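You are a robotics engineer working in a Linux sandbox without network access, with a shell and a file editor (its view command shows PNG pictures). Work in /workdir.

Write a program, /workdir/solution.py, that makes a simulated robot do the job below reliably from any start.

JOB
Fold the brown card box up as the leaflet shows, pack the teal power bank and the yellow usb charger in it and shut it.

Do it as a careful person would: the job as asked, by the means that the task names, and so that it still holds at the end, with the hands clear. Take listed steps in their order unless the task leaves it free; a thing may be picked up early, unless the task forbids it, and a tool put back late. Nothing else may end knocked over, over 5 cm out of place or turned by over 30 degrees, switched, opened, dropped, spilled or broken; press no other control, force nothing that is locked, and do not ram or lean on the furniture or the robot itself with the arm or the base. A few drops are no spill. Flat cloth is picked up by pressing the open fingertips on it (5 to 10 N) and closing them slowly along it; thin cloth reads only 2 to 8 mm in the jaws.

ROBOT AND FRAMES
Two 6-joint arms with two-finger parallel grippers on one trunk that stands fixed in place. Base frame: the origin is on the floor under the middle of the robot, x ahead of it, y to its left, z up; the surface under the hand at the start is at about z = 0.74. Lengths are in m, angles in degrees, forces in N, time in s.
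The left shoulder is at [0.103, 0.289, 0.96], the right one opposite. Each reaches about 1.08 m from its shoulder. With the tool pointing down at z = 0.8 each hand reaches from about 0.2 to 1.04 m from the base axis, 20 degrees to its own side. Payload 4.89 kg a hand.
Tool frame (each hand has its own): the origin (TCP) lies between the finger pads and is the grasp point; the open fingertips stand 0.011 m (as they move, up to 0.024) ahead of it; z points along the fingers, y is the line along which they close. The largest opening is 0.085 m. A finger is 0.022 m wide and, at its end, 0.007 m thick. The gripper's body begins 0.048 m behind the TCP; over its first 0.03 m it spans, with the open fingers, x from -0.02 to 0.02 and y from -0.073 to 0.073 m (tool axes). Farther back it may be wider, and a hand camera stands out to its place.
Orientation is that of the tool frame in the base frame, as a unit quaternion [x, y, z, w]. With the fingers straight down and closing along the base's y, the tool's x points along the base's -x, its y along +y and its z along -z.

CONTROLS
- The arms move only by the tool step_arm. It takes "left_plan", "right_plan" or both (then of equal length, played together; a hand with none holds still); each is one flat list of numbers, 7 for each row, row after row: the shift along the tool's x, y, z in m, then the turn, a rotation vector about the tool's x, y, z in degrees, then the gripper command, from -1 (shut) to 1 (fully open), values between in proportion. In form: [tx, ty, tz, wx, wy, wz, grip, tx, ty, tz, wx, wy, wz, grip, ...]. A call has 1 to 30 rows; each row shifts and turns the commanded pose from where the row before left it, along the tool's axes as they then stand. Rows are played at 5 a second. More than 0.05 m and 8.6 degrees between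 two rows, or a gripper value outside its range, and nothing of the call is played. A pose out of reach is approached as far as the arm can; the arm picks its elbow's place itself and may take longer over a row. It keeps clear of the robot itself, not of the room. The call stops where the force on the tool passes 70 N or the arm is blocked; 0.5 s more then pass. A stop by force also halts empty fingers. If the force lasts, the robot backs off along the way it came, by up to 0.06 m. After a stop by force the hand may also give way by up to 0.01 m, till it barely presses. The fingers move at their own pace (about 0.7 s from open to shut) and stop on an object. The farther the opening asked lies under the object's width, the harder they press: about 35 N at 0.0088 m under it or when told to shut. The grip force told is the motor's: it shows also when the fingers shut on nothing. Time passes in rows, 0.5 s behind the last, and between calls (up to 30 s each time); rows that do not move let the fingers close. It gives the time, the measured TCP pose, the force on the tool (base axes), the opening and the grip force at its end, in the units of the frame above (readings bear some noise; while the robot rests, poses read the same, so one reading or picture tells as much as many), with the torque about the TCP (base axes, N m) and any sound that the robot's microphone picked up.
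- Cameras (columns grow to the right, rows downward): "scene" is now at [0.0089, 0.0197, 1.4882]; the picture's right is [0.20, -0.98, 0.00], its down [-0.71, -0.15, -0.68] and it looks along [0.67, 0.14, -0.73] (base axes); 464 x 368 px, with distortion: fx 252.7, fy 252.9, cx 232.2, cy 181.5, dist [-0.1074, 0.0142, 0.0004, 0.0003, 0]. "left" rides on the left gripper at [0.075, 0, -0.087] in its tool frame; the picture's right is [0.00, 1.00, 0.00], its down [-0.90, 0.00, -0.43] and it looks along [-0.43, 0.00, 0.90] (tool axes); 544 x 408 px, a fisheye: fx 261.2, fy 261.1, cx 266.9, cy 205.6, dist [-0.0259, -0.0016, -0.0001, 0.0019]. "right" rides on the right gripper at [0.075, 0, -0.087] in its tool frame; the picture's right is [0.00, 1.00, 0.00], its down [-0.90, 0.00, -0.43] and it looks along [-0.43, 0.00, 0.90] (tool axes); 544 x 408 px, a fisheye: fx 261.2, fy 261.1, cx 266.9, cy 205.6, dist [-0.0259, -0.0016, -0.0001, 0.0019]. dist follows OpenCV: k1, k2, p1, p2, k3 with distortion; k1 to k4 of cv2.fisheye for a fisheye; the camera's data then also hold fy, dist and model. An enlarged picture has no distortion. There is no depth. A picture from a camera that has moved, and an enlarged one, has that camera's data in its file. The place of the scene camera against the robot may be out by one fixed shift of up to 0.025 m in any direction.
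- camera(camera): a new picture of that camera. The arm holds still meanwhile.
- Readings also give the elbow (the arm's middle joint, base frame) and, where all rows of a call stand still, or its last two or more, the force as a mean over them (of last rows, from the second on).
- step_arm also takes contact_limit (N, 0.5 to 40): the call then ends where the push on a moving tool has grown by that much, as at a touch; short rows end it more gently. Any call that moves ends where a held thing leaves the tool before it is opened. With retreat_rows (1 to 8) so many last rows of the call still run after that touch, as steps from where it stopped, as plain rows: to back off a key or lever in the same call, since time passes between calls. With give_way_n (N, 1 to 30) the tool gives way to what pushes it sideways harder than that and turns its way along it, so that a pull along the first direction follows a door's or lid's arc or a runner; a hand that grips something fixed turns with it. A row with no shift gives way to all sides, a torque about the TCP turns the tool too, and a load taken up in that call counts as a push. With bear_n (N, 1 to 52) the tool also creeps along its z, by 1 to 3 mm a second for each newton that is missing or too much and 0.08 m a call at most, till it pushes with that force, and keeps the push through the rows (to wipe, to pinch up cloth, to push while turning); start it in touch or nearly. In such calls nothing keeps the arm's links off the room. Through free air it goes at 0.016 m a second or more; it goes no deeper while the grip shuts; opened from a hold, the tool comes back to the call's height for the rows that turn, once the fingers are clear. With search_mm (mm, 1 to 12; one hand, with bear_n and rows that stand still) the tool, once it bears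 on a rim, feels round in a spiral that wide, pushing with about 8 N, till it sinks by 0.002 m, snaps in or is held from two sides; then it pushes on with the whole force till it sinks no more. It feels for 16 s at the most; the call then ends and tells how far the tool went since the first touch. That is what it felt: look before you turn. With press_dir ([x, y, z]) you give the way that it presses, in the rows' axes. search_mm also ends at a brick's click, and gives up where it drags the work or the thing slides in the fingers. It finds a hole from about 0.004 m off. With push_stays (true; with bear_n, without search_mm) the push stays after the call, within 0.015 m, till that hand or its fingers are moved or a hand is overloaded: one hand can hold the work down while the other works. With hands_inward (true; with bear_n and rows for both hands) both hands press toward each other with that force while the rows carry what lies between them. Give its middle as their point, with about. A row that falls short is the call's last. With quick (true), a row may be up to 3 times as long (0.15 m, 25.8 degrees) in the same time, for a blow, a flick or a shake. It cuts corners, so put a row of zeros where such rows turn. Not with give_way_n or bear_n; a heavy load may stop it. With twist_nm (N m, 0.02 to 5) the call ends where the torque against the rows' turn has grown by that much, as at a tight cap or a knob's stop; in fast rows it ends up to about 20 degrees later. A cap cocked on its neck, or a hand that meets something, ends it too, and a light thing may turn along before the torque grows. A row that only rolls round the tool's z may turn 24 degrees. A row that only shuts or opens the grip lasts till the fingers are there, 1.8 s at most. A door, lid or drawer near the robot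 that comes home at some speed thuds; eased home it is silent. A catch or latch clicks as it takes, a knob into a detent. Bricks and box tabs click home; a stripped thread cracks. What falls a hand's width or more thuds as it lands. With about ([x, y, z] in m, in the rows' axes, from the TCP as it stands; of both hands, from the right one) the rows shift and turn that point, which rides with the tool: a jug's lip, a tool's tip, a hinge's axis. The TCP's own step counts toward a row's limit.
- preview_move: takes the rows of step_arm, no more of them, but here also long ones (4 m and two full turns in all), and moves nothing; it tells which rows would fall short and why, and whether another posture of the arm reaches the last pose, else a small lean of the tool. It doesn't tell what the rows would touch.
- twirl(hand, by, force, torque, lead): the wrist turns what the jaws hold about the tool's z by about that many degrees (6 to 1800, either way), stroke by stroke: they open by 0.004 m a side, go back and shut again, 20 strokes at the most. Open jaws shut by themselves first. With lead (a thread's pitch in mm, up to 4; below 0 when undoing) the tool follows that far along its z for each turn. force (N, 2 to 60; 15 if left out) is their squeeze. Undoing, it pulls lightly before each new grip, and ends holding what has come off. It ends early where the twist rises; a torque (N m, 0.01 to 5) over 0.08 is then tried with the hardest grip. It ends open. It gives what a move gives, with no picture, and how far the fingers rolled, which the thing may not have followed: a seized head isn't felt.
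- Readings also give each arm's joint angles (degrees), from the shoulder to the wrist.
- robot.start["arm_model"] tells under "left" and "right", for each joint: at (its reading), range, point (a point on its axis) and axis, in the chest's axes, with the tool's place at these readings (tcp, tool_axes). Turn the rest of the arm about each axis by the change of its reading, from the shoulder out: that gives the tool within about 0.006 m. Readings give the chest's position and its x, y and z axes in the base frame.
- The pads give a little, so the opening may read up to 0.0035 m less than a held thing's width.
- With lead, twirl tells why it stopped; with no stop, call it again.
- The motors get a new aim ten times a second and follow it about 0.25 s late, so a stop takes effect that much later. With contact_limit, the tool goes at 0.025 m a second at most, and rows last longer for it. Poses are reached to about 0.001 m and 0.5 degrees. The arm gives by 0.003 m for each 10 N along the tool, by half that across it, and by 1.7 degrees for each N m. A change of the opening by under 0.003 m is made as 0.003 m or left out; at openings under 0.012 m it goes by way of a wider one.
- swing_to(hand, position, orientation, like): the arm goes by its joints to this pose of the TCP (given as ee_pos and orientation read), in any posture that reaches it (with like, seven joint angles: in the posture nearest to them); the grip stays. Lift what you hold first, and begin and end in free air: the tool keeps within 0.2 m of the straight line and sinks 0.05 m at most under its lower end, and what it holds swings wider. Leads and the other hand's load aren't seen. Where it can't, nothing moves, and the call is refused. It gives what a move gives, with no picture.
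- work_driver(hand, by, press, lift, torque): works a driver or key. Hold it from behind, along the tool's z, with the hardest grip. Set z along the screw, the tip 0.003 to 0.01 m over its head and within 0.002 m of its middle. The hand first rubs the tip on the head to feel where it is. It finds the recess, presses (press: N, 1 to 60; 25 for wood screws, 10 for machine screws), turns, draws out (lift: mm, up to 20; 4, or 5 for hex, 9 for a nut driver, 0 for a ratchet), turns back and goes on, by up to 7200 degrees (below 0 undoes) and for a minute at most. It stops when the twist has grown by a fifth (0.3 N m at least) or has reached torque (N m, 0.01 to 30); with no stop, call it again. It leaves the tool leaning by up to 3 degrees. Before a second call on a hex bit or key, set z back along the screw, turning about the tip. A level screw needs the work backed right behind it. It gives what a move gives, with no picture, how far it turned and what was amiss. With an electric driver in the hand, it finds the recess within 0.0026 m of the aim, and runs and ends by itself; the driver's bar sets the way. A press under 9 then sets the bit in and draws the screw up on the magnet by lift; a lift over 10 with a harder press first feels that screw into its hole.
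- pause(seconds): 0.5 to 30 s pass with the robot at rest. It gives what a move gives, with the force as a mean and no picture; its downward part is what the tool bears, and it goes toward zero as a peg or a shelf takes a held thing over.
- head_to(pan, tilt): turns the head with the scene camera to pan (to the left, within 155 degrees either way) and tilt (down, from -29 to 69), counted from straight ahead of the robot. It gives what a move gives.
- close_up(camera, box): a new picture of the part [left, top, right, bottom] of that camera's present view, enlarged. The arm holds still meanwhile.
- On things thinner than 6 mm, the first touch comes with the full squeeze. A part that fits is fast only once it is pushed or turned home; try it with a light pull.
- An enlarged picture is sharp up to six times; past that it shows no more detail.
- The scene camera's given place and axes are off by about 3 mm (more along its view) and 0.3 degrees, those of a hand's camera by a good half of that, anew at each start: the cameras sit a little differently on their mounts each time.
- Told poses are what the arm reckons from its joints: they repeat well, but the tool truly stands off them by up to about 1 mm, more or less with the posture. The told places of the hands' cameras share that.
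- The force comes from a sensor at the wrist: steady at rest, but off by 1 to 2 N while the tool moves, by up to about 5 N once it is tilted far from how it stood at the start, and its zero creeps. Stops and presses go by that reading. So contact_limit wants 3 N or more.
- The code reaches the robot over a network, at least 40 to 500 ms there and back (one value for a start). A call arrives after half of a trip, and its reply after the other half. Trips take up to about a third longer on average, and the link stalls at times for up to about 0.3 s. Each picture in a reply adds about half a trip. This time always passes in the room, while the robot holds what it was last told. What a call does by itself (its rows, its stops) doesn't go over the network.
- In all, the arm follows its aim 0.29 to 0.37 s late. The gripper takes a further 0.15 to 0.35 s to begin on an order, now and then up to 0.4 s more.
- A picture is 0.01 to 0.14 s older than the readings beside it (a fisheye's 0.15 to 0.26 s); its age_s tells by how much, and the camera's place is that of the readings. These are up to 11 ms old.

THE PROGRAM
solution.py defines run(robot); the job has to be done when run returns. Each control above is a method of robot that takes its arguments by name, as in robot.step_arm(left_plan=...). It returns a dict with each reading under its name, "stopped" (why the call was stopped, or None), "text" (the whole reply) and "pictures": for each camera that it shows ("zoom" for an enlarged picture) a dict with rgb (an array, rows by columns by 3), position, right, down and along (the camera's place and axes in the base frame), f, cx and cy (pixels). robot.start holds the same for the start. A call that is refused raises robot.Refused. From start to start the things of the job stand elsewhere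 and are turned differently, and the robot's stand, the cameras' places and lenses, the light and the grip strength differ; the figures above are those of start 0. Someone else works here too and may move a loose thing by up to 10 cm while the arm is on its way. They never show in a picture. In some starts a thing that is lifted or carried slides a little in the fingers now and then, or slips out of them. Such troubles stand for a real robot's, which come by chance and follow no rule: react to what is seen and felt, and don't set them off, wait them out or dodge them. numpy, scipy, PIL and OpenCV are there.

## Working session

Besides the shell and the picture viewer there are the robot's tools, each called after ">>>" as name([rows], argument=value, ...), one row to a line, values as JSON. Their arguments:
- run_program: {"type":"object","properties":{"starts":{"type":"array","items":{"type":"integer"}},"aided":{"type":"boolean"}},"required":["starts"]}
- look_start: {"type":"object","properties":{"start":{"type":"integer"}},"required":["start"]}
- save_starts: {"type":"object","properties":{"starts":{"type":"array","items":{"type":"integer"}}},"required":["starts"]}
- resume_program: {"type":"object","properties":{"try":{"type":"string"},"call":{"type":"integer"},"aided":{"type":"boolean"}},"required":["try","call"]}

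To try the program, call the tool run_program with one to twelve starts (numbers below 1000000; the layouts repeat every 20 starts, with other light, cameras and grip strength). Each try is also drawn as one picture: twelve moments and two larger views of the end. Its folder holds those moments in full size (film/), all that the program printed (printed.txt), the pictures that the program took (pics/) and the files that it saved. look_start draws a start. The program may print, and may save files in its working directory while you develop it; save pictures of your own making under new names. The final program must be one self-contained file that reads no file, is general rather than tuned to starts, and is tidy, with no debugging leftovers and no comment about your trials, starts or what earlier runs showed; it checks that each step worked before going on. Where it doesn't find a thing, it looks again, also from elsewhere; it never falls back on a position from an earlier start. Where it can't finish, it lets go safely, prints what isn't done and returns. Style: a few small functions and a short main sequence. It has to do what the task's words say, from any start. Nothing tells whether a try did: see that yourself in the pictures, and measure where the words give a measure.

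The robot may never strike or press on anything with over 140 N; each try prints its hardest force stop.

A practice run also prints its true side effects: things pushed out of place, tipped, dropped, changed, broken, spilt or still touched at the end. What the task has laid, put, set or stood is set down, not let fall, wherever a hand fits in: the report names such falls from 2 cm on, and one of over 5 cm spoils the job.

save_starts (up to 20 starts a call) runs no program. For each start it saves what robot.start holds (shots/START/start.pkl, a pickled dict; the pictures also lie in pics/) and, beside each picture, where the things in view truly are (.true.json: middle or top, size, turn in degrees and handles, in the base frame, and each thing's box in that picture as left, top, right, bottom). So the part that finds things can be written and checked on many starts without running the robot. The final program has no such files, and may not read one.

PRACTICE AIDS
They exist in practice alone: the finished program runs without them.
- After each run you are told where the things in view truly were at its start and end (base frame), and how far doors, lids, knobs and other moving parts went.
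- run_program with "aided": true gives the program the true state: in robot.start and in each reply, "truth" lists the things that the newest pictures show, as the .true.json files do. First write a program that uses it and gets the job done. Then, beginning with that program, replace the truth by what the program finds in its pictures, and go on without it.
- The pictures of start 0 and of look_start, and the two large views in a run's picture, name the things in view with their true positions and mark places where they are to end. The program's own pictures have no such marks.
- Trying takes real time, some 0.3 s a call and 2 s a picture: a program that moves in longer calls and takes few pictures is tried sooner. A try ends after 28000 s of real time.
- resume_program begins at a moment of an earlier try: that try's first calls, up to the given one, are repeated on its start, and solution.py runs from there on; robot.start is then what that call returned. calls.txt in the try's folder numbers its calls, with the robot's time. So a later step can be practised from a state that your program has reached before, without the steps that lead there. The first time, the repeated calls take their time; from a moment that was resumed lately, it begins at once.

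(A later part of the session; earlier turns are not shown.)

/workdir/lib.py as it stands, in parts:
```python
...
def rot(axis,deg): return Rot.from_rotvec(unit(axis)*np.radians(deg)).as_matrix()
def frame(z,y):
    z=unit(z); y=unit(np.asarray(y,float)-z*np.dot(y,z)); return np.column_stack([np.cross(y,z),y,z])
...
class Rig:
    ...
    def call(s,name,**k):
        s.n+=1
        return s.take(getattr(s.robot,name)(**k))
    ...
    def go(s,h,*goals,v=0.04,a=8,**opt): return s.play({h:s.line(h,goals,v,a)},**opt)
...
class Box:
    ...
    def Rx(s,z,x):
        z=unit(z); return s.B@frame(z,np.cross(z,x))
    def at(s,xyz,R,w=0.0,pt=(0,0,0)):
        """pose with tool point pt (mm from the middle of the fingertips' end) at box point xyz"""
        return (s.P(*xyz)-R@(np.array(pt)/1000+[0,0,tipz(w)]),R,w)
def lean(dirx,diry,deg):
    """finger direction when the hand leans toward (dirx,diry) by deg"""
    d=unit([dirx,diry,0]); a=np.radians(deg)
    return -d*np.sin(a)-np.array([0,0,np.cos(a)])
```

>>> run_program(starts=[2,22], aided=true)

```text
start 2: the program ran to its end; ended at 184 s after 32 calls; force stops 0; side effects: set box is still touched; picture: runs/011_start2/film.png
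truly, at the start (base frame, m): brown card box middle [0.596, 0.05, 0.741], turned 176.0 degrees; teal power bank middle [0.582, 0.302, 0.751], turned -12.0 degrees; brown card box inside top [0.595, 0.048, 0.743], turned 176.0 degrees; yellow usb charger middle [0.497, -0.273, 0.751], turned 12.0 degrees; brown card box lid flap middle [0.579, -0.195, 0.741], turned to 0.0 degrees (shut 90.0, open 0.0); brown card box lid middle [0.584, -0.118, 0.741], turned to -0.0 degrees (shut 90.0, open 0.0); brown card box inner wall middle [0.605, 0.188, 0.741], turned to 0.0 degrees (shut 90.0, open 0.0); brown card box right lid wing middle [0.475, -0.113, 0.741], turned to 0.0 degrees (shut 90.0, open 0.0); brown card box left lid wing middle [0.692, -0.128, 0.741], turned to 0.0 degrees (shut 90.0, open 0.0); brown card box wall top middle [0.603, 0.162, 0.741], turned to -0.0 degrees (shut 90.0, open 0.0); brown card box left front ear middle [0.72, 0.131, 0.741], turned to -0.0 degrees (shut 90.0, open 0.0); brown card box back wall middle [0.59, -0.037, 0.741], turned to -0.0 degrees (shut 90.0, open 0.0); brown card box front wall middle [0.601, 0.137, 0.741], turned to -0.0 degrees (shut 90.0, open 0.0); brown card box right back ear middle [0.471, -0.028, 0.741], turned to 0.0 degrees (shut 90.0, open 0.0); brown card box left back ear middle [0.708, -0.044, 0.741], turned to 0.0 degrees (shut 90.0, open 0.0); brown card box right front ear middle [0.483, 0.147, 0.741], turned to -0.0 degrees (shut 90.0, open 0.0)
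truly, at the end (base frame, m): brown card box middle [0.554, 0.053, 0.741], turned 179.0 degrees; teal power bank middle [0.582, 0.302, 0.751], turned -12.0 degrees; brown card box inside top [0.554, 0.051, 0.743], turned 179.0 degrees; yellow usb charger middle [0.497, -0.273, 0.751], turned 12.0 degrees; brown card box right side middle [0.454, 0.055, 0.764], turned to 80.3 degrees (shut 90.0, open 0.0); brown card box front wall middle [0.556, 0.139, 0.742], turned to 0.0 degrees (shut 90.0, open 0.0); brown card box right back ear middle [0.449, -0.031, 0.763], turned to -5.9 degrees (shut 90.0, open 0.0); brown card box wall top middle [0.557, 0.165, 0.742], turned to -0.0 degrees (shut 90.0, open 0.0); brown card box back wall middle [0.552, -0.034, 0.741], turned to 0.0 degrees (shut 90.0, open 0.0); brown card box inner wall middle [0.558, 0.191, 0.742], turned to -0.0 degrees (shut 90.0, open 0.0); brown card box right front ear middle [0.453, 0.144, 0.763], turned to -5.9 degrees (shut 90.0, open 0.0); brown card box left side middle [0.673, 0.05, 0.742], turned to 0.0 degrees (shut 90.0, open 0.0); brown card box left front ear middle [0.676, 0.139, 0.742], turned to -0.0 degrees (shut 90.0, open 0.0); brown card box right lid wing middle [0.441, -0.116, 0.742], turned to 0.0 degrees (shut 90.0, open 0.0); brown card box left back ear middle [0.671, -0.036, 0.742], turned to 0.0 degrees (shut 90.0, open 0.0); brown card box lid middle [0.55, -0.116, 0.741], turned to -0.0 degrees (shut 90.0, open 0.0)
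truly, parts that move: brown card box lid flap turns from 90 (shut) to 0 (open) degrees: 0 at the start, 0 to 0 on the way, 0 at the end; brown card box lid turns from 90 (shut) to 0 (open) degrees: -0 at the start, -0 to -0 on the way, -0 at the end; brown card box inner wall turns from 90 (shut) to 0 (open) degrees: 0 at the start, 0 to 0 on the way, -0 at the end; brown card box right lid wing turns from 90 (shut) to 0 (open) degrees: 0 at the start, 0 to 0 on the way, 0 at the end; brown card box left lid wing turns from 90 (shut) to 0 (open) degrees: 0 at the start, 0 to 0 on the way, 0 at the end; brown card box wall top turns from 90 (shut) to 0 (open) degrees: -0 at the start, -0 to -0 on the way, -0 at the end; brown card box left front ear turns from 90 (shut) to 0 (open) degrees: -0 at the start, -0 to -0 on the way, -0 at the end; brown card box back wall turns from 90 (shut) to 0 (open) degrees: -0 at the start, -0 to -0 on the way, 0 at the end
[5] dragged: box [0.552, 0.053, 0.741] 178.0 0 | 
hold [-6.3 -0.5 25.2]
[8] : box [0.552, 0.052, 0.741] 178.0 0 | 
under [-4.7  0.4 -0.3] 1.3 0.0
held 90 [-5.7 -0.3 -0.9] 93.4 0.0
    free [-2.5  0.2  0.9] 46.1 0.0
held 120 [-4.9 -0.1  0.1] 122.6 0.0
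    free [-2.5  0.3  0. ] 62.2 0.0
held 120 [-4.9 -0.9  0. ] 122.5 0.0
    free [-2.7  0.7  1.1] 65.5 0.0
held 120 [-4.3  0.1  0.9] 122.0 0.0
    free [-2.9  0.2  0.9] 67.5 0.0
held 120 [-4.   0.   1.2] 122.0 0.0
dwelt [-3.2  0.4  2.4] 122.0 0.0
    free [-2.  -0.1 -0.1] 72.0 0.0
held 120 [-4.9  1.8  0.4] 121.5 0.0
    free [-2.9  0.6  0.2] 72.0 0.0
held 126 [-4.7 -0.7  0.4] 127.2 0.0
    free [-2.1  0.2 -0.1] 73.1 0.0
held 132 [-4.4 -1.   1.1] 133.1 0.0
    free [-2.7 -0.3  0.5] 75.1 0.0
held 138 [-6.5 -1.3  4. ] 136.7 -3.7
    free [-2.9  0.3  0.3] 77.3 -0.9
held 150 [-13.1  -5.9  10.8] 142.9 -15.5
    free [-2.7  0.5  0.5] 80.4 -5.9
later [-2.6  0.7  0.8] 80.3 -5.9

start 22: the program ran to its end; ended at 193 s after 32 calls; force stops 0; side effects: set box is still touched; picture: runs/011_start22/film.png
truly, at the start (base frame, m): brown card box middle [0.596, 0.05, 0.741], turned 176.0 degrees; teal power bank middle [0.582, 0.302, 0.751], turned -12.0 degrees; brown card box inside top [0.595, 0.048, 0.743], turned 176.0 degrees; yellow usb charger middle [0.497, -0.273, 0.751], turned 12.0 degrees; brown card box lid flap middle [0.579, -0.195, 0.741], turned to 0.0 degrees (shut 90.0, open 0.0); brown card box lid middle [0.584, -0.118, 0.741], turned to -0.0 degrees (shut 90.0, open 0.0); brown card box right lid wing middle [0.475, -0.113, 0.741], turned to 0.0 degrees (shut 90.0, open 0.0); brown card box left lid wing middle [0.692, -0.128, 0.741], turned to 0.0 degrees (shut 90.0, open 0.0); brown card box back wall middle [0.59, -0.037, 0.741], turned to -0.0 degrees (shut 90.0, open 0.0); brown card box right back ear middle [0.471, -0.028, 0.741], turned to 0.0 degrees (shut 90.0, open 0.0); brown card box left back ear middle [0.708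, -0.044, 0.741], turned to 0.0 degrees (shut 90.0, open 0.0); brown card box right front ear middle [0.483, 0.147, 0.741], turned to -0.0 degrees (shut 90.0, open 0.0); brown card box inner wall middle [0.605, 0.188, 0.741], turned to 0.0 degrees (shut 90.0, open 0.0); brown card box wall top middle [0.603, 0.162, 0.741], turned to -0.0 degrees (shut 90.0, open 0.0); brown card box right side middle [0.477, 0.058, 0.741], turned to 0.0 degrees (shut 90.0, open 0.0); brown card box left side middle [0.714, 0.042, 0.741], turned to 0.0 degrees (shut 90.0, open 0.0)
truly, at the end (base frame, m): brown card box middle [0.554, 0.053, 0.741], turned 178.0 degrees; teal power bank middle [0.582, 0.302, 0.751], turned -12.0 degrees; brown card box inside top [0.554, 0.051, 0.743], turned 178.0 degrees; yellow usb charger middle [0.497, -0.273, 0.751], turned 12.0 degrees; brown card box right side middle [0.454, 0.056, 0.764], turned to 80.8 degrees (shut 90.0, open 0.0); brown card box right back ear middle [0.448, -0.03, 0.763], turned to -6.3 degrees (shut 90.0, open 0.0); brown card box front wall middle [0.557, 0.139, 0.742], turned to 0.0 degrees (shut 90.0, open 0.0); brown card box wall top middle [0.558, 0.165, 0.742], turned to -0.0 degrees (shut 90.0, open 0.0); brown card box back wall middle [0.551, -0.034, 0.741], turned to 0.0 degrees (shut 90.0, open 0.0); brown card box inner wall middle [0.559, 0.191, 0.742], turned to -0.0 degrees (shut 90.0, open 0.0); brown card box right front ear middle [0.454, 0.145, 0.763], turned to -6.3 degrees (shut 90.0, open 0.0); brown card box left side middle [0.673, 0.049, 0.742], turned to 0.0 degrees (shut 90.0, open 0.0); brown card box left front ear middle [0.676, 0.138, 0.742], turned to 0.0 degrees (shut 90.0, open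 0.0); brown card box right lid wing middle [0.439, -0.114, 0.742], turned to 0.0 degrees (shut 90.0, open 0.0); brown card box left back ear middle [0.67, -0.038, 0.742], turned to 0.0 degrees (shut 90.0, open 0.0); brown card box lid middle [0.548, -0.115, 0.741], turned to -0.0 degrees (shut 90.0, open 0.0)
truly, parts that move: brown card box lid flap turns from 90 (shut) to 0 (open) degrees: 0 at the start, 0 to 0 on the way, 0 at the end; brown card box lid turns from 90 (shut) to 0 (open) degrees: -0 at the start, -0 to -0 on the way, -0 at the end; brown card box right lid wing turns from 90 (shut) to 0 (open) degrees: 0 at the start, 0 to 0 on the way, 0 at the end; brown card box left lid wing turns from 90 (shut) to 0 (open) degrees: 0 at the start, 0 to 0 on the way, 0 at the end; brown card box back wall turns from 90 (shut) to 0 (open) degrees: -0 at the start, -0 to -0 on the way, 0 at the end; brown card box right back ear turns from 90 (shut) to 0 (open) degrees: 0 at the start, -15.4 to 0 on the way, -6.3 at the end; brown card box left back ear turns from 90 (shut) to 0 (open) degrees: 0 at the start, 0 to 0 on the way, 0 at the end; brown card box right front ear turns from 90 (shut) to 0 (open) degrees: -0 at the start, -15.4 to -0 on the way, -6.3 at the end
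[5] dragged: box [0.552, 0.053, 0.741] 177.0 0 | 
hold [-5.6  0.5 25.5]
[8] : box [0.552, 0.053, 0.741] 178.0 0 | 
under [-1.8  1.5 -3.3] 1.2 0.0
held 90 [-3.5 -0.1 -2.9] 92.7 0.0
    free [ 1.4  1.7 -2.2] 46.5 0.0
held 120 [-2.3  0.2 -0.8] 123.1 0.0
    free [ 1.3  1.4 -2.3] 63.3 0.0
held 120 [-3.1 -0.1 -0.5] 122.0 0.0
    free [ 1.2  1.6 -2.2] 66.3 0.0
held 120 [-2.9 -0.3 -0.6] 121.1 0.0
    free [ 1.2  1.6 -2.2] 67.8 0.0
held 120 [-3.  -0.2 -0.8] 121.4 0.0
dwelt [-1.3  1.1  0.2] 121.4 0.0
    free [ 1.3  1.5 -2.3] 71.2 0.0
held 120 [-2.8  0.2 -0.9] 120.9 0.0
    free [ 1.2  1.9 -2.2] 71.2 0.0
held 126 [-2.2 -0.3 -0.3] 126.9 0.0
    free [ 1.4  1.4 -2.6] 72.7 0.0
held 132 [-2.  -0.5  0.6] 132.9 0.0
    free [ 1.1  1.8 -2.5] 75.1 0.0
held 138 [-4.5  0.   3.2] 136.1 -2.8
    free [ 1.1  2.  -2.2] 77.4 -1.0
held 150 [-10.   -2.9   8.8] 142.8 -15.4
    free [ 1.6  1.8 -2.2] 80.8 -6.3
later [ 1.7  1.6 -2.4] 80.8 -6.3
```

```bash
cd /workdir
cat > e10.py <<'E'
def run(robot):
    g=Rig(robot)
    D=frame([0,0,-1],[0,1,0])
    g.go("right",([0.45,-0.1,1.0],frame([-0.45,0,-1],[0,1,0]),0.085))
    g.call("camera",camera="right")
    g.go("right",([0.40,-0.25,0.95],frame([-0.45,0.5,-1],[0,1,0]),0.085))
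    g.call("camera",camera="right")
    g.call("head_to",pan=0,tilt=69); g.call("camera",camera="scene")
    g.go("right",([0.40,-0.25,0.95],D,0.0))
    b=Box([0.28+0.03,0,0.74],rot([0,0,1],-90))
    for nm,z,xa in (("front40",lean(0,-1,40),[0,-1,0]),("front40b",lean(0,-1,40),[0,1,0]),("diag",lean(1,-1,40),[1,-1,0]),("diagb",lean(1,-1,40),[-1,1,0]),("side",lean(1,0,40),[1,0,0]),("sideb",lean(1,0,40),[-1,0,0]),("sidec",lean(1,0,50),[0,1,0]),("sided",lean(1,0,50),[0,-1,0]),("vert",lean(1,0,0),[0,-1,0])):
      for P in ((85,-150,-10),(90,-100,-10)):
        p,R,w=b.at(P,b.Rx(z,xa))
        p0,R0=g.cmd["right"]; rows=[]
        for q in (p+[0,0,0.15],p):
            rows+=list(R0.T@(q-p0))+list(Rot.from_matrix(R0.T@R).as_rotvec(degrees=True))+[-1]; p0,R0=q,R
        r=robot.preview_move(right_plan=[float(x) for x in rows]); print(nm,P,r["text"][:260].replace("\n"," "))
    print(r)
E
./mk e10.py
```

```text
(no output)
```

>>> run_program(starts=[8])

```text
start 8: the program ran to its end; ended at 12 s after 25 calls; force stops 0; side effects: none; picture: runs/012_start8/film.png
truly, at the start (base frame, m): brown card box middle [0.512, 0.03, 0.741], turned 146.0 degrees; teal power bank middle [0.478, 0.313, 0.751], turned -130.0 degrees; brown card box inside top [0.511, 0.028, 0.743], turned 146.0 degrees; yellow usb charger middle [0.595, -0.276, 0.751], turned -169.0 degrees; brown card box left back ear middle [0.562, -0.108, 0.741], turned to 0.0 degrees (shut 90.0, open 0.0); brown card box left lid wing middle [0.506, -0.173, 0.741], turned to 0.0 degrees (shut 90.0, open 0.0); brown card box left side middle [0.61, -0.037, 0.741], turned to 0.0 degrees (shut 90.0, open 0.0); brown card box right front ear middle [0.463, 0.17, 0.741], turned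 to -0.0 degrees (shut 90.0, open 0.0); leaflet middle [0.85, -0.102, 0.873], turned -86.0 degrees; brown card box lid middle [0.418, -0.11, 0.741], turned to -0.0 degrees (shut 90.0, open 0.0); brown card box back wall middle [0.463, -0.042, 0.741], turned to -0.0 degrees (shut 90.0, open 0.0); brown card box inner wall middle [0.589, 0.144, 0.741], turned to 0.0 degrees (shut 90.0, open 0.0); brown card box lid flap middle [0.375, -0.174, 0.741], turned to 0.0 degrees (shut 90.0, open 0.0); brown card box wall top middle [0.574, 0.123, 0.741], turned to -0.0 degrees (shut 90.0, open 0.0); brown card box front wall middle [0.56, 0.102, 0.741], turned to -0.0 degrees (shut 90.0, open 0.0); brown card box left front ear middle [0.66, 0.037, 0.741], turned to -0.0 degrees (shut 90.0, open 0.0)
truly, at the end (base frame, m): brown card box middle [0.512, 0.03, 0.741], turned 146.0 degrees; teal power bank middle [0.478, 0.313, 0.751], turned -130.0 degrees; brown card box inside top [0.511, 0.028, 0.743], turned 146.0 degrees; yellow usb charger middle [0.595, -0.276, 0.751], turned -169.0 degrees; brown card box lid flap middle [0.375, -0.174, 0.741], turned to 0.0 degrees (shut 90.0, open 0.0); brown card box left lid wing middle [0.506, -0.173, 0.741], turned to 0.0 degrees (shut 90.0, open 0.0); brown card box lid middle [0.418, -0.11, 0.741], turned to -0.0 degrees (shut 90.0, open 0.0); brown card box right lid wing middle [0.326, -0.052, 0.741], turned to 0.0 degrees (shut 90.0, open 0.0); brown card box left back ear middle [0.562, -0.108, 0.741], turned to 0.0 degrees (shut 90.0, open 0.0); brown card box back wall middle [0.463, -0.042, 0.741], turned to -0.0 degrees (shut 90.0, open 0.0); brown card box right front ear middle [0.463, 0.17, 0.741], turned to -0.0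 degrees (shut 90.0, open 0.0); brown card box inner wall middle [0.589, 0.144, 0.741], turned to 0.0 degrees (shut 90.0, open 0.0); brown card box wall top middle [0.574, 0.123, 0.741], turned to -0.0 degrees (shut 90.0, open 0.0); brown card box front wall middle [0.56, 0.102, 0.741], turned to -0.0 degrees (shut 90.0, open 0.0); brown card box right back ear middle [0.365, 0.024, 0.741], turned to 0.0 degrees (shut 90.0, open 0.0); brown card box right side middle [0.413, 0.096, 0.741], turned to 0.0 degrees (shut 90.0, open 0.0)
truly, parts that move: brown card box left back ear turns from 90 (shut) to 0 (open) degrees: 0 at the start, 0 to 0 on the way, 0 at the end; brown card box left lid wing turns from 90 (shut) to 0 (open) degrees: 0 at the start, 0 to 0 on the way, 0 at the end; brown card box left side turns from 90 (shut) to 0 (open) degrees: 0 at the start, 0 to 0 on the way, 0 at the end; brown card box right front ear turns from 90 (shut) to 0 (open) degrees: -0 at the start, -0 to -0 on the way, -0 at the end; brown card box lid turns from 90 (shut) to 0 (open) degrees: -0 at the start, -0 to -0 on the way, -0 at the end; brown card box back wall turns from 90 (shut) to 0 (open) degrees: -0 at the start, -0 to -0 on the way, -0 at the end; brown card box inner wall turns from 90 (shut) to 0 (open) degrees: 0 at the start, 0 to 0 on the way, 0 at the end; brown card box lid flap turns from 90 (shut) to 0 (open) degrees: 0 at the start, 0 to 0 on the way, 0 at the end
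d fall short: row 1, 2 (row 1: the arm would meet the robot's body; short by 0.107 m and 50.0 degrees; no clear posture reaches the last pose from here)
diagb (90, -100, -10) right hand would fall short: row 1, 2 (row 1: the arm would meet the robot's body; short by 0.081 m and 44.0 degrees; no clear posture reaches the last pose from here)
side (85, -150, -10) right hand would fall short: row 1, 2 (row 1: the arm would meet the robot's body; short by 0.081 m and 27.0 degrees; no clear posture reaches the last pose from here)
side (90, -100, -10) right hand would fall short: row 1, 2 (row 1: the arm would meet the robot's body; short by 0.042 m and 17.0 degrees; no clear posture reaches the last pose from here; it does with the tool turned by [-21.0, 16.0, 14.0] degrees about the base axes)
sideb (85, -150, -10) right hand would fall short: row 1, 2 (row 1: the arm would meet the robot's body; short by 0.037 m and 12.0 degrees; no clear posture reaches the last pose from here)
sideb (90, -100, -10) right hand would fall short: row 1, 2 (row 1: the arm would meet the robot's body; short by 0.014 m and 6.0 degrees; no clear posture reaches the last pose from here; it does with the tool turned by [0.0, 23.0, 19.0] degrees about the base axes)
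sidec (85, -150, -10) right hand would fall short: row 1, 2 (row 1: the arm would meet the robot's body; short by 0.04 m and 25.0 degrees; no clear posture reaches the last pose from here)
sidec (90, -100, -10) right hand would fall short: row 1, 2 (row 1: the arm would meet the robot's body; short by 0.022 m and 17.0 degrees; no clear posture reaches the last pose from here; it does with the tool turned by [-15.0, 0.0, 0.0] degrees about the base axes)
sided (85, -150, -10) right hand would fall short: row 1, 2 (row 1: the arm would meet the robot's body; short by 0.075 m and 13.0 degrees; no clear posture reaches the last pose from here)
sided (90, -100, -10) right hand would fall short: row 1, 2 (row 1: the arm would meet the robot's body; short by 0.044 m and 9.0 degrees; no clear posture reaches the last pose from here; it does with the tool turned by [-15.0, 0.0, 0.0] degrees about the base axes)
vert (85, -150, -10) right hand would fall short: row 2 (row 2: the arm would meet the robot's body; short by 0.071 m and 0.0 degrees; no clear posture reaches the last pose from here)
vert (90, -100, -10) every row is in reach
{'stopped': None, 'text': 'every row is in reach', 'every row is in reach': '', 'pictures': {}}
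```

```bash
cd /workdir; cat > sheet.py <<'E'
import sys,glob
from PIL import Image
# sheet.py cols scale files...
cols=int(sys.argv[1]); sc=float(sys.argv[2]); fs=sys.argv[3:]
ims=[Image.open(f).convert('RGB') for f in fs]
w=int(max(i.width for i in ims)*sc);h=int(max(i.height for i in ims)*sc)
o=Image.new('RGB',(w*cols,h*((len(ims)+cols-1)//cols)))
for k,i in enumerate(ims): o.paste(i.resize((int(i.width*sc),int(i.height*sc)),Image.LANCZOS).point(lambda v:int(255*(v/255)**0.8)),(w*(k%cols),h*(k//cols)))
o.save('pics/t.png'); print([f.split('/')[-1] for f in fs])
E
R=$(ls -d runs/* | tail -1); python3 sheet.py 3 0.9 $(ls $R/pics/*.png | grep -v 000_); head -c 2600 $R/printed.txt
```

```text
['002_right.png', '004_right.png', '007_scene.png']
front40 (85, -150, -10) right hand would fall short: row 2 (row 2: the arm would meet the robot's body; short by 0.078 m and 0.0 degrees; no clear posture reaches the last pose from here)
front40 (90, -100, -10) right hand would fall short: row 2 (row 2: the arm would meet the robot's body; short by 0.045 m and 0.0 degrees; no clear posture reaches the last pose from here; it does with the tool turned by [0.0, 30.0, 0.0] degrees about the base axes)
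front40b (85, -150, -10) right hand would fall short: row 1, 2 (row 1: the arm would meet the robot's body; short by 0.15 m and 88.0 degrees; no clear posture reaches the last pose from here)
front40b (90, -100, -10) right hand would fall short: row 1, 2 (row 1: the arm would meet the robot's body; short by 0.118 m and 80.0 degrees; no clear posture reaches the last pose from here; it does with the tool turned by [0.0, 30.0, 0.0] degrees about the base axes)
diag (85, -150, -10) right hand would fall short: row 1, 2 (row 1: the arm would meet the robot's body; short by 0.099 m and 20.0 degrees; no clear posture reaches the last pose from here)
diag (90, -100, -10) right hand would fall short: row 1, 2 (row 1: the arm would meet the robot's body; short by 0.073 m and 18.0 degrees; no clear posture reaches the last pose from here)
diagb (85, -150, -10) right hand would fall short: row 1, 2 (row 1: the arm would meet the robot's body; short by 0.107 m and 50.0 degrees; no clear posture reaches the last pose from here)
diagb (90, -100, -10) right hand would fall short: row 1, 2 (row 1: the arm would meet the robot's body; short by 0.081 m and 44.0 degrees; no clear posture reaches the last pose from here)
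side (85, -150, -10) right hand would fall short: row 1, 2 (row 1: the arm would meet the robot's body; short by 0.081 m and 27.0 degrees; no clear posture reaches the last pose from here)
side (90, -100, -10) right hand would fall short: row 1, 2 (row 1: the arm would meet the robot's body; short by 0.042 m and 17.0 degrees; no clear posture reaches the last pose from here; it does with the tool turned by [-21.0, 16.0, 14.0] degrees about the base axes)
sideb (85, -150, -10) right hand would fall short: row 1, 2 (row 1: the arm would meet the robot's body; short by 0.037 m and 12.0 degrees; no clear posture reaches the last pose from here)
sideb (90, -100, -10) right hand would fall short: row 1, 2 (row 1: the arm would meet the robot's body; short by 0.014 m and 6.0 degrees; no clear posture reaches the last pose from here; it does with the tool turned by [0.0, 23.0, 19.0] degrees about the base axes)
sidec (8
```

View /workdir/pics/t.png

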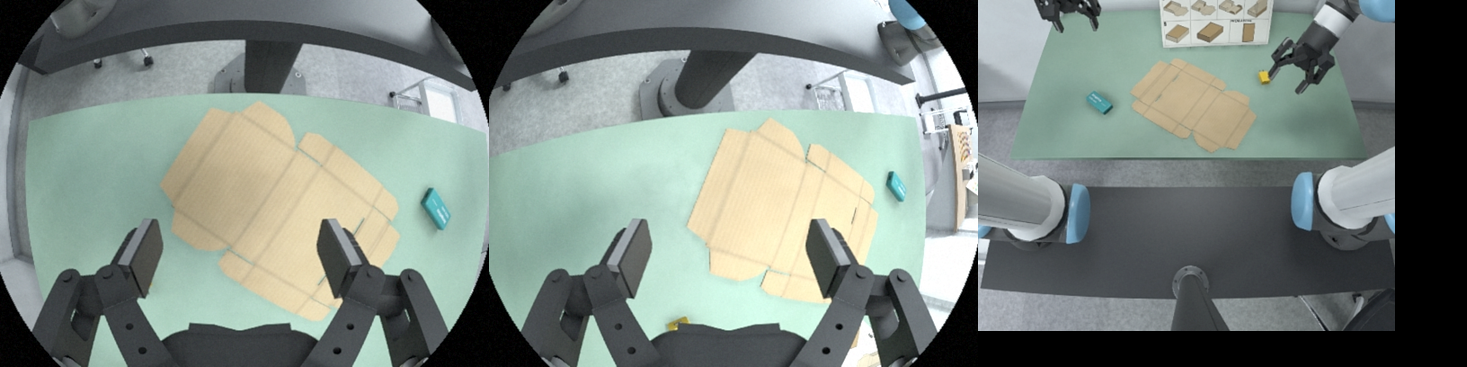

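```bash
cd /workdir
cat > lib.py <<'E'
import numpy as np, cv2
from scipy.spatial.transform import Rotation as Rot
np.set_printoptions(precision=1, suppress=True, linewidth=200)
HANDS=("left","right"); SIDE={"left":1,"right":-1}; UP=np.array([0,0,1.]); TABLE=740.
def unit(v):
    v=np.asarray(v,float); return v/np.linalg.norm(v)
def sin(a): return np.sin(np.radians(a))
def cos(a): return np.cos(np.radians(a))
def tipz(w): return -33.6+np.sqrt(57.5**2-(w/2-5.7)**2)
def attitude(hand,lean,az):
    """lean: horizontal vector (deg) toward which the hand's top leans; az: camera bearing, 0 toward the robot, 90 to the arm's own side"""
    x=np.array([-cos(az),SIDE[hand]*sin(az),0]); R=np.column_stack([x,np.cross(-UP,x),-UP])
    return Rot.from_rotvec([-lean[1],lean[0],0],degrees=True).as_matrix()@R
def bearing(hand,d):
    return (np.degrees(np.arctan2(SIDE[hand]*d[1],-d[0]))+135)%360-135
def key(hand,p,lean,cam,w=0,pt=(0,0,0)):
    """[tip xyz, lean xy, az, w]; tool point pt (from the middle of the fingertips' end) at p"""
    az=cam if np.isscalar(cam) else bearing(hand,cam)
    return np.r_[np.asarray(p)-attitude(hand,lean,az)@np.array(pt,float),lean[:2],az,w]
def tcp(hand,k):
    R=attitude(hand,k[3:5],k[5]); return k[:3]-R[:,2]*tipz(k[6]),R
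class Rig:
    def __init__(s,robot):
        s.robot=robot; s.cmd={}; s.k={}; s.things={}; s.n=0
        s.take(robot.start)
        if "left_ee_pos" not in robot.start: s.call("pause",seconds=0.5)
        for h in HANDS: s.sync(h,s.read[h+"_grip_width"]*1000)
    def take(s,r):
        s.last=r
        if "left_ee_pos" in r: s.read=r
        for t in r.get("truth") or []: s.things[t["name"].replace("brown card box ","")]=t
        return r
    def call(s,name,**k):
        s.n+=1
        return s.take(getattr(s.robot,name)(**k))
    def pose(s,h): return np.array(s.read[h+"_ee_pos"])*1000,Rot.from_quat(s.read[h+"_orientation"]).as_matrix()
    def force(s,h): return np.array(s.read[h+"_wrist_force"])
    def width(s,h): return s.read[h+"_grip_width"]*1000
    def sync(s,h,w):
        p,R=s.cmd[h]=s.pose(h); z=-R[:,2]; n=np.hypot(z[0],z[1]); lean=z[:2]/max(n,1e-9)*np.degrees(np.arctan2(n,z[2]))
        x=Rot.from_rotvec([lean[1],-lean[0],0],degrees=True).apply(R[:,0])
        s.k[h]=np.r_[p+R[:,2]*tipz(w),lean,bearing(h,x),w]
    def path(s,h,keys,v,a):
        k0=s.k[h]; out=[]
        for k in keys:
            d=k-k0; n=int(max(1,np.ceil(np.linalg.norm(d[:3])/v),np.ceil((np.hypot(d[3],d[4])+abs(d[5]))/a),np.ceil(abs(d[6])/25)))
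            out+=[k0+d*i/n for i in range(1,n+1)]; k0=k
        return out
    def move(s,plans,v=35,a=8,**opt):
        paths={h:s.path(h,ks,v,a) for h,ks in plans.items()}
        n=max(len(p) for p in paths.values())
        for i in range(0,n,30):
            args={}
            for h,path in paths.items():
                p0,R0=s.cmd[h]; rows=[]
                for k in (path+[path[-1]]*(n-len(path)))[i:i+30]:
                    p,R=tcp(h,k)
                    rows+=[*(R0.T@(p-p0)/1000),*Rot.from_matrix(R0.T@R).as_rotvec(degrees=True),np.clip(k[6]/42.5-1,-1,1)]
                    p0,R0=p,R
                args[h+"_plan"]=[round(float(x),6) for x in rows]; s.cmd[h]=(p0,R0); s.k[h]=k
            r=s.call("step_arm",**args,**opt)
            extra=[l for l in r["text"].split("\n") if not l.startswith(("time_s","left_","right_","left joints","right joints","chest","head pan"))]
            if extra and "contact_limit" not in opt: print(f"  [{s.n}]",extra)
            if r["stopped"]:
                for h in paths: s.sync(h,s.k[h][6])
                break
        return r
    def go(s,h,*keys,**opt): return s.move({h:keys},**opt)
    def alt(s,h,d=(0,0,0),w=None,z=None):
        k=s.k[h].copy(); k[:3]+=d
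        if w is not None: k[6]=w
        if z is not None: k[2]=TABLE+z
        return k
    def true_box(s):
        T={t["name"].replace("brown card box ",""):t for t in s.last.get("truth") or []}; T={**s.things,**T}
        b=T["brown card box"]; c=np.array(b["centre"][:2])*1000
        return Box(c,b["yaw"])
    def show(s,tag="",cam=None):
        if cam: s.call("camera",camera=cam)
        T={t["name"].replace("brown card box ",""):t for t in s.last.get("truth") or []}
        b=T.get("brown card box",{})
        print(f"[{s.n}] {tag}:",b.get("centre"),b.get("yaw"),b.get("tilt") or "","|"," ".join(f"{''.join(w[0] for w in k.split())}={t['now']:.0f}" for k,t in sorted(T.items()) if "now" in t and abs(t["now"])>0.6),"| F",s.force("left"),s.force("right"))
class Box:
    """u toward the robot, v toward the lid"""
    def __init__(s,c,yaw):
        s.c=np.array([c[0],c[1],TABLE]); s.yaw=yaw; x=np.array([cos(yaw),sin(yaw),0]); s.V=np.cross(UP,x)
        s.U=x if x[0]<0 else -x
        s.fh,s.lh=HANDS if s.V[1]<0 else HANDS[::-1]
    def D(s,u,v,z=0): return u*s.U+v*s.V+z*UP
    def P(s,u,v,z): return s.c+s.D(u,v,z)
    def local(s,p): d=p-s.c; return np.array([d@s.U,d@s.V,d[2]])
def above(k,z=110):
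    k=k.copy(); k[2]=TABLE+z; return k
def travel(g,goals,z=110,near=12):
    """up, over and down to `near` mm above the goals"""
    g.move({h:[above(g.k[h],max(z,g.k[h][2]-TABLE)),above(k,max(z,k[2]-TABLE+near)),k+[0,0,near,0,0,0,0]] for h,k in goals.items()})
def rest_key(h): return key(h,[450,SIDE[h]*330,TABLE+180],[0,0],0,0)
E
cat > steps.py <<'E'
def hold_key(b,h,u,v,z=3,lean=35):
    d=b.V*(1 if h==b.lh else -1)
    return key(h,b.P(u,v,z),d*lean,d,0,(11,0,0))
def press(g,h,f):
    k=g.k[h].copy(); k[2]-=12+f/2.6; g.go(h,k,v=5)
def flap_key(h,hinge,out,L,a,lean,cam,reach,w=0):
    """finger behind a flap (hinge point, flat direction out, length L) standing at angle a"""
    d=out*cos(a)+UP*sin(a); n=-out*sin(a)+UP*cos(a); ax=out*sin(lean)+UP*cos(lean)
    p=hinge+L*d-1.5*n-reach*(ax if a<90-lean else d)
    return key(h,p,out*lean,out*cam,w,(-11*cam,0,0))
def fold_side(g,b,top=131,dwell=12):
    H,W=b.lh,b.fh
    arc=lambda a: flap_key(W,b.P(96.5,-15,1.5),b.U,44.5,a,np.interp(a,[65,110],[25,12]),-1,np.interp(a,[0,65],[24,14]))
    k0=arc(0)+np.r_[b.U*8,0,0,0,0]
    travel(g,{H:hold_key(b,H,0,25),W:above(k0,10)})
    press(g,H,20); g.show("held","scene")
    g.go(W,k0,v=10)
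    g.go(W,*[arc(a) for a in np.linspace(0,top,28)],v=8); g.show("over")
    g.call("pause",seconds=dwell); g.show("dwelt")
    g.go(W,*[arc(a) for a in np.linspace(top,60,8)],v=10); g.show("side")
    g.move({h:[g.alt(h,z=110)] for h in HANDS})
def turn_box(g,b,target,h,v=0,u=96.5,pivot=50):
    """grip the wall at u and slide the box to target"""
    turn=(target.yaw-b.yaw+180)%360-180
    best=None
    for t in ({turn,turn-np.sign(turn)*360} if abs(turn)>150 else {turn}):
        for c in (1,-1):
            a0=bearing(h,b.V*c); a1=a0-SIDE[h]*t
            cost=max(abs(a0-45),abs(a1-45))
            if best is None or cost<best[0]: best=(cost,t,a0)
    _,turn,a0=best
    k=key(h,b.P(u+3,v,17),[0,0],a0,30)
    travel(g,{h:k,[o for o in HANDS if o!=h][0]:rest_key([o for o in HANDS if o!=h][0])},near=35)
    g.go(h,k,v=15); k=key(h,b.P(u,v,17),[0,0],a0,0); g.go(h,k,k,k,k); g.show(f"gripped {g.width(h):.1f}")
    p0,p1=b.P(0,pivot,0),target.P(0,pivot,0); arm=k[:3]-p0
    ks=[]
    for f in np.linspace(0,1,int(abs(turn)/6)+4)[1:]:
        ks.append(key(h,p0+(p1-p0)*f+Rot.from_rotvec(UP*turn*f,degrees=True).apply(arm),[0,0],a0-SIDE[h]*turn*f,0))
    g.go(h,*ks,v=15); g.show("turned")
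    g.go(h,g.alt(h,w=30),g.alt(h,w=30),g.alt(h,w=30),g.alt(h,w=30,z=110)); g.show("released","scene")
def fold_ear(g,b,side,end,wall=79,top=160,dwell=8):
    """side: +1 near; end: -1 front, +1 back"""
    W=b.fh if end<0 else b.lh
    ax=b.D(side*cos(wall),0,sin(wall)); n=b.D(-side*sin(wall),0,cos(wall)); out=b.V*end
    root=b.P(side*96.5,end*60.7,1.5)+13*ax
    lean=b.U*side*(90-wall); az=bearing(W,out); R=attitude(W,lean,az)
    def arc(e):
        d=out*cos(e)+n*sin(e); m=out*sin(e)-n*cos(e)
        half=np.abs(R.T@m)[:2]@[12,12.5]
        return key(W,root+33*d+(1.5+half)*m,lean,az)
    travel(g,{W:arc(-25)},near=50); g.go(W,arc(-25),v=15)
    g.go(W,*[arc(e) for e in np.linspace(-15,top,24)],v=10); g.show("ear over")
    g.call("pause",seconds=dwell)
    g.go(W,*[arc(e) for e in np.linspace(top,75,8)],v=10)
    g.go(W,g.alt(W,ax*50),g.alt(W,ax*50,z=110)); g.show("ear")
E
cat > e11.py <<'E'
XE=436
def run(robot):
    g=Rig(robot); b=g.true_box()
    t=Box([XE+116,50*np.sign(-b.V[1])],180*round(b.yaw/180))
    pts={b.fh:-90,b.lh:240}
    travel(g,{h:hold_key(b,h,0,v,lean=20) for h,v in pts.items()})
    g.move({h:[g.alt(h,(0,0,-14.5))] for h in HANDS},v=5); g.show("pressed")
    g.move({h:[hold_key(t,h,0,v,0.5,lean=20)] for h,v in pts.items()},v=8); g.show("dragged")
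    b=g.true_box(); fold_side(g,b)
    b=g.true_box(); t=Box([XE+116,-50*np.sign(-b.V[1])],t.yaw+180)
    turn_box(g,b,t,b.fh)
    b=g.true_box(); fold_side(g,b)
    b=g.true_box()
    travel(g,{b.lh:hold_key(b,b.lh,0,45)}); press(g,b.lh,15); g.show("held","scene")
    for s in (1,-1): fold_ear(g,b,s,-1)
    g.show("end","scene")
E
cat > mk <<'E'
#!/bin/bash
cat lib.py steps.py "$@" > solution.py; python3 -m py_compile solution.py
E
./mk e11.py
```

```text
(no output)
```

>>> run_program(starts=[2], aided=true)

```text
start 2: the program ran to its end; ended at 134 s after 43 calls; force stops 2, the hardest at 73 N; side effects: none; picture: runs/013_start2/film.png
truly, at the start (base frame, m): brown card box middle [0.596, 0.05, 0.741], turned 176.0 degrees; teal power bank middle [0.582, 0.302, 0.751], turned -12.0 degrees; brown card box inside top [0.595, 0.048, 0.743], turned 176.0 degrees; yellow usb charger middle [0.497, -0.273, 0.751], turned 12.0 degrees; brown card box lid flap middle [0.579, -0.195, 0.741], turned to 0.0 degrees (shut 90.0, open 0.0); brown card box lid middle [0.584, -0.118, 0.741], turned to -0.0 degrees (shut 90.0, open 0.0); brown card box inner wall middle [0.605, 0.188, 0.741], turned to 0.0 degrees (shut 90.0, open 0.0); brown card box right lid wing middle [0.475, -0.113, 0.741], turned to 0.0 degrees (shut 90.0, open 0.0); brown card box left lid wing middle [0.692, -0.128, 0.741], turned to 0.0 degrees (shut 90.0, open 0.0); brown card box wall top middle [0.603, 0.162, 0.741], turned to -0.0 degrees (shut 90.0, open 0.0); brown card box left front ear middle [0.72, 0.131, 0.741], turned to -0.0 degrees (shut 90.0, open 0.0); brown card box back wall middle [0.59, -0.037, 0.741], turned to -0.0 degrees (shut 90.0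, open 0.0); brown card box front wall middle [0.601, 0.137, 0.741], turned to -0.0 degrees (shut 90.0, open 0.0); brown card box right back ear middle [0.471, -0.028, 0.741], turned to 0.0 degrees (shut 90.0, open 0.0); brown card box left back ear middle [0.708, -0.044, 0.741], turned to 0.0 degrees (shut 90.0, open 0.0); brown card box right front ear middle [0.483, 0.147, 0.741], turned to -0.0 degrees (shut 90.0, open 0.0)
truly, at the end (base frame, m): brown card box middle [0.576, 0.048, 0.742], turned 177.0 degrees; teal power bank middle [0.582, 0.302, 0.751], turned -12.0 degrees; brown card box inside top [0.576, 0.046, 0.743], turned 177.0 degrees; yellow usb charger middle [0.497, -0.273, 0.751], turned 12.0 degrees; brown card box back wall middle [0.572, -0.039, 0.741], turned to -0.0 degrees (shut 90.0, open 0.0); brown card box lid middle [0.568, -0.12, 0.741], turned to 0.0 degrees (shut 90.0, open 0.0); brown card box left back ear middle [0.691, -0.044, 0.742], turned to 0.0 degrees (shut 90.0, open 0.0); brown card box right back ear middle [0.453, -0.033, 0.742], turned to 1.3 degrees (shut 90.0, open 0.0); brown card box left side middle [0.695, 0.042, 0.742], turned to 0.0 degrees (shut 90.0, open 0.0); brown card box left front ear middle [0.7, 0.131, 0.742], turned to 0.0 degrees (shut 90.0, open 0.0); brown card box right side middle [0.457, 0.054, 0.742], turned to 0.0 degrees (shut 90.0, open 0.0); brown card box front wall middle [0.581, 0.134, 0.742], turned to 0.0 degrees (shut 90.0, open 0.0); brown card box wall top middle [0.582, 0.16, 0.742], turned to 0.1 degrees (shut 90.0, open 0.0); brown card box left lid wing middle [0.676, -0.129, 0.742], turned to 0.0 degrees (shut 90.0, open 0.0); brown card box inner wall middle [0.583, 0.186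, 0.742], turned to -0.0 degrees (shut 90.0, open 0.0); brown card box right lid wing middle [0.459, -0.118, 0.742], turned to 0.0 degrees (shut 90.0, open 0.0)
truly, parts that move: brown card box lid flap turns from 90 (shut) to 0 (open) degrees: 0 at the start, 0 to 0 on the way, 0 at the end; brown card box lid turns from 90 (shut) to 0 (open) degrees: -0 at the start, -0 to -0 on the way, 0 at the end; brown card box inner wall turns from 90 (shut) to 0 (open) degrees: 0 at the start, 0 to 0 on the way, -0 at the end; brown card box right lid wing turns from 90 (shut) to 0 (open) degrees: 0 at the start, 0 to 0 on the way, 0 at the end; brown card box left lid wing turns from 90 (shut) to 0 (open) degrees: 0 at the start, 0 to 0 on the way, 0 at the end; brown card box wall top turns from 90 (shut) to 0 (open) degrees: -0 at the start, -0 to 0.1 on the way, 0.1 at the end; brown card box left front ear turns from 90 (shut) to 0 (open) degrees: -0 at the start, -0 to -0 on the way, 0 at the end; brown card box back wall turns from 90 (shut) to 0 (open) degrees: -0 at the start, -0 to -0 on the way, -0 at the end
st at 72 N']
  [13] ['stops so far: 1, the hardest at 72 N']
  [14] ['stops so far: 1, the hardest at 72 N']
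  [15] ['stops so far: 1, the hardest at 72 N']
[15] gripped 0.0: [0.57, 0.049, 0.742] 178.0  | rbe=1 rfe=1 | F [-0.3 -0.2  0.4] [ 0.7 -0.2 -0.6]
  [16] ['stops so far: 1, the hardest at 72 N']
  [17] ['stops so far: 1, the hardest at 72 N']
[17] turned: [0.57, 0.049, 0.742] 178.0  | rbe=1 | F [-0.2  0.3  0.4] [ 0.3 -0.2 -0.8]
  [18] ['stops so far: 1, the hardest at 72 N']
[19] released: [0.57, 0.049, 0.742] 178.0  | rbe=1 | F [-0.3  0.5 -0.3] [ 0.6 -0.1 -0.8]
  [20] ['stops so far: 1, the hardest at 72 N']
  [21] ['stops so far: 1, the hardest at 72 N']
[22] held: [0.57, 0.049, 0.741] 178.0  | rbe=1 rfe=1 | F [0.3 0.3 0.2] [-0.5  0.7  0.6]
  [23] ['stops so far: 1, the hardest at 72 N']
  [24] ['stops so far: 2, the hardest at 73 N', 'stopped in row 2 (left hand): the force on the tool passed its limit at 73 N (the readings are from after the stop); the commanded pose is now the measured one']
[24] over: [0.571, 0.049, 0.741] 178.0  | rbe=1 rfe=1 | F [-0.2 -0.1  3.7] [-0.3 -0.7  2.1]
[25] dwelt: [0.571, 0.049, 0.741] 178.0  | rbe=1 rfe=1 | F [-0.5  0.6  4.4] [-0.4  0.5  2.1]
  [26] ['stops so far: 2, the hardest at 73 N']
[26] side: [0.576, 0.048, 0.741] 177.0  | rbe=1 rfe=1 | F [1.  0.2 0.6] [ 0.  -0.3  1.9]
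  [27] ['stops so far: 2, the hardest at 73 N']
  [28] ['stops so far: 2, the hardest at 73 N']
  [29] ['stops so far: 2, the hardest at 73 N']
[30] held: [0.576, 0.048, 0.742] 177.0  | rbe=1 rfe=1 | F [ 0.6  0.1 -0.1] [-0.2  0.  -1.6]
  [31] ['stops so far: 2, the hardest at 73 N']
  [32] ['stops so far: 2, the hardest at 73 N']
  [33] ['stops so far: 2, the hardest at 73 N']
[33] ear over: [0.576, 0.048, 0.742] 177.0  | rbe=1 rfe=1 | F [0.6 0.3 0.5] [-0.6  0.3 -1.8]
  [35] ['stops so far: 2, the hardest at 73 N']
  [36] ['stops so far: 2, the hardest at 73 N']
[36] ear: [0.576, 0.048, 0.742] 177.0  | rbe=1 rfe=1 | F [ 0.4  0.1 -0.2] [-0.8 -0.1 -1.8]
  [37] ['stops so far: 2, the hardest at 73 N']
  [38] ['stops so far: 2, the hardest at 73 N']
  [39] ['stops so far: 2, the hardest at 73 N']
[39] ear over: [0.576, 0.048, 0.742] 177.0  | rbe=1 | F [-0.2  0.5  0.5] [-1.   0.3 -1.6]
  [41] ['stops so far: 2, the hardest at 73 N']
  [42] ['stops so far: 2, the hardest at 73 N']
[42] ear: [0.576, 0.048, 0.742] 177.0  | rbe=1 | F [-0.1 -0.1 -0.8] [-1.1  0.4 -1.3]
[43] end: [0.576, 0.048, 0.742] 177.0  | rbe=1 | F [-0.1 -0.1 -0.8] [-1.1  0.4 -1.3]
```

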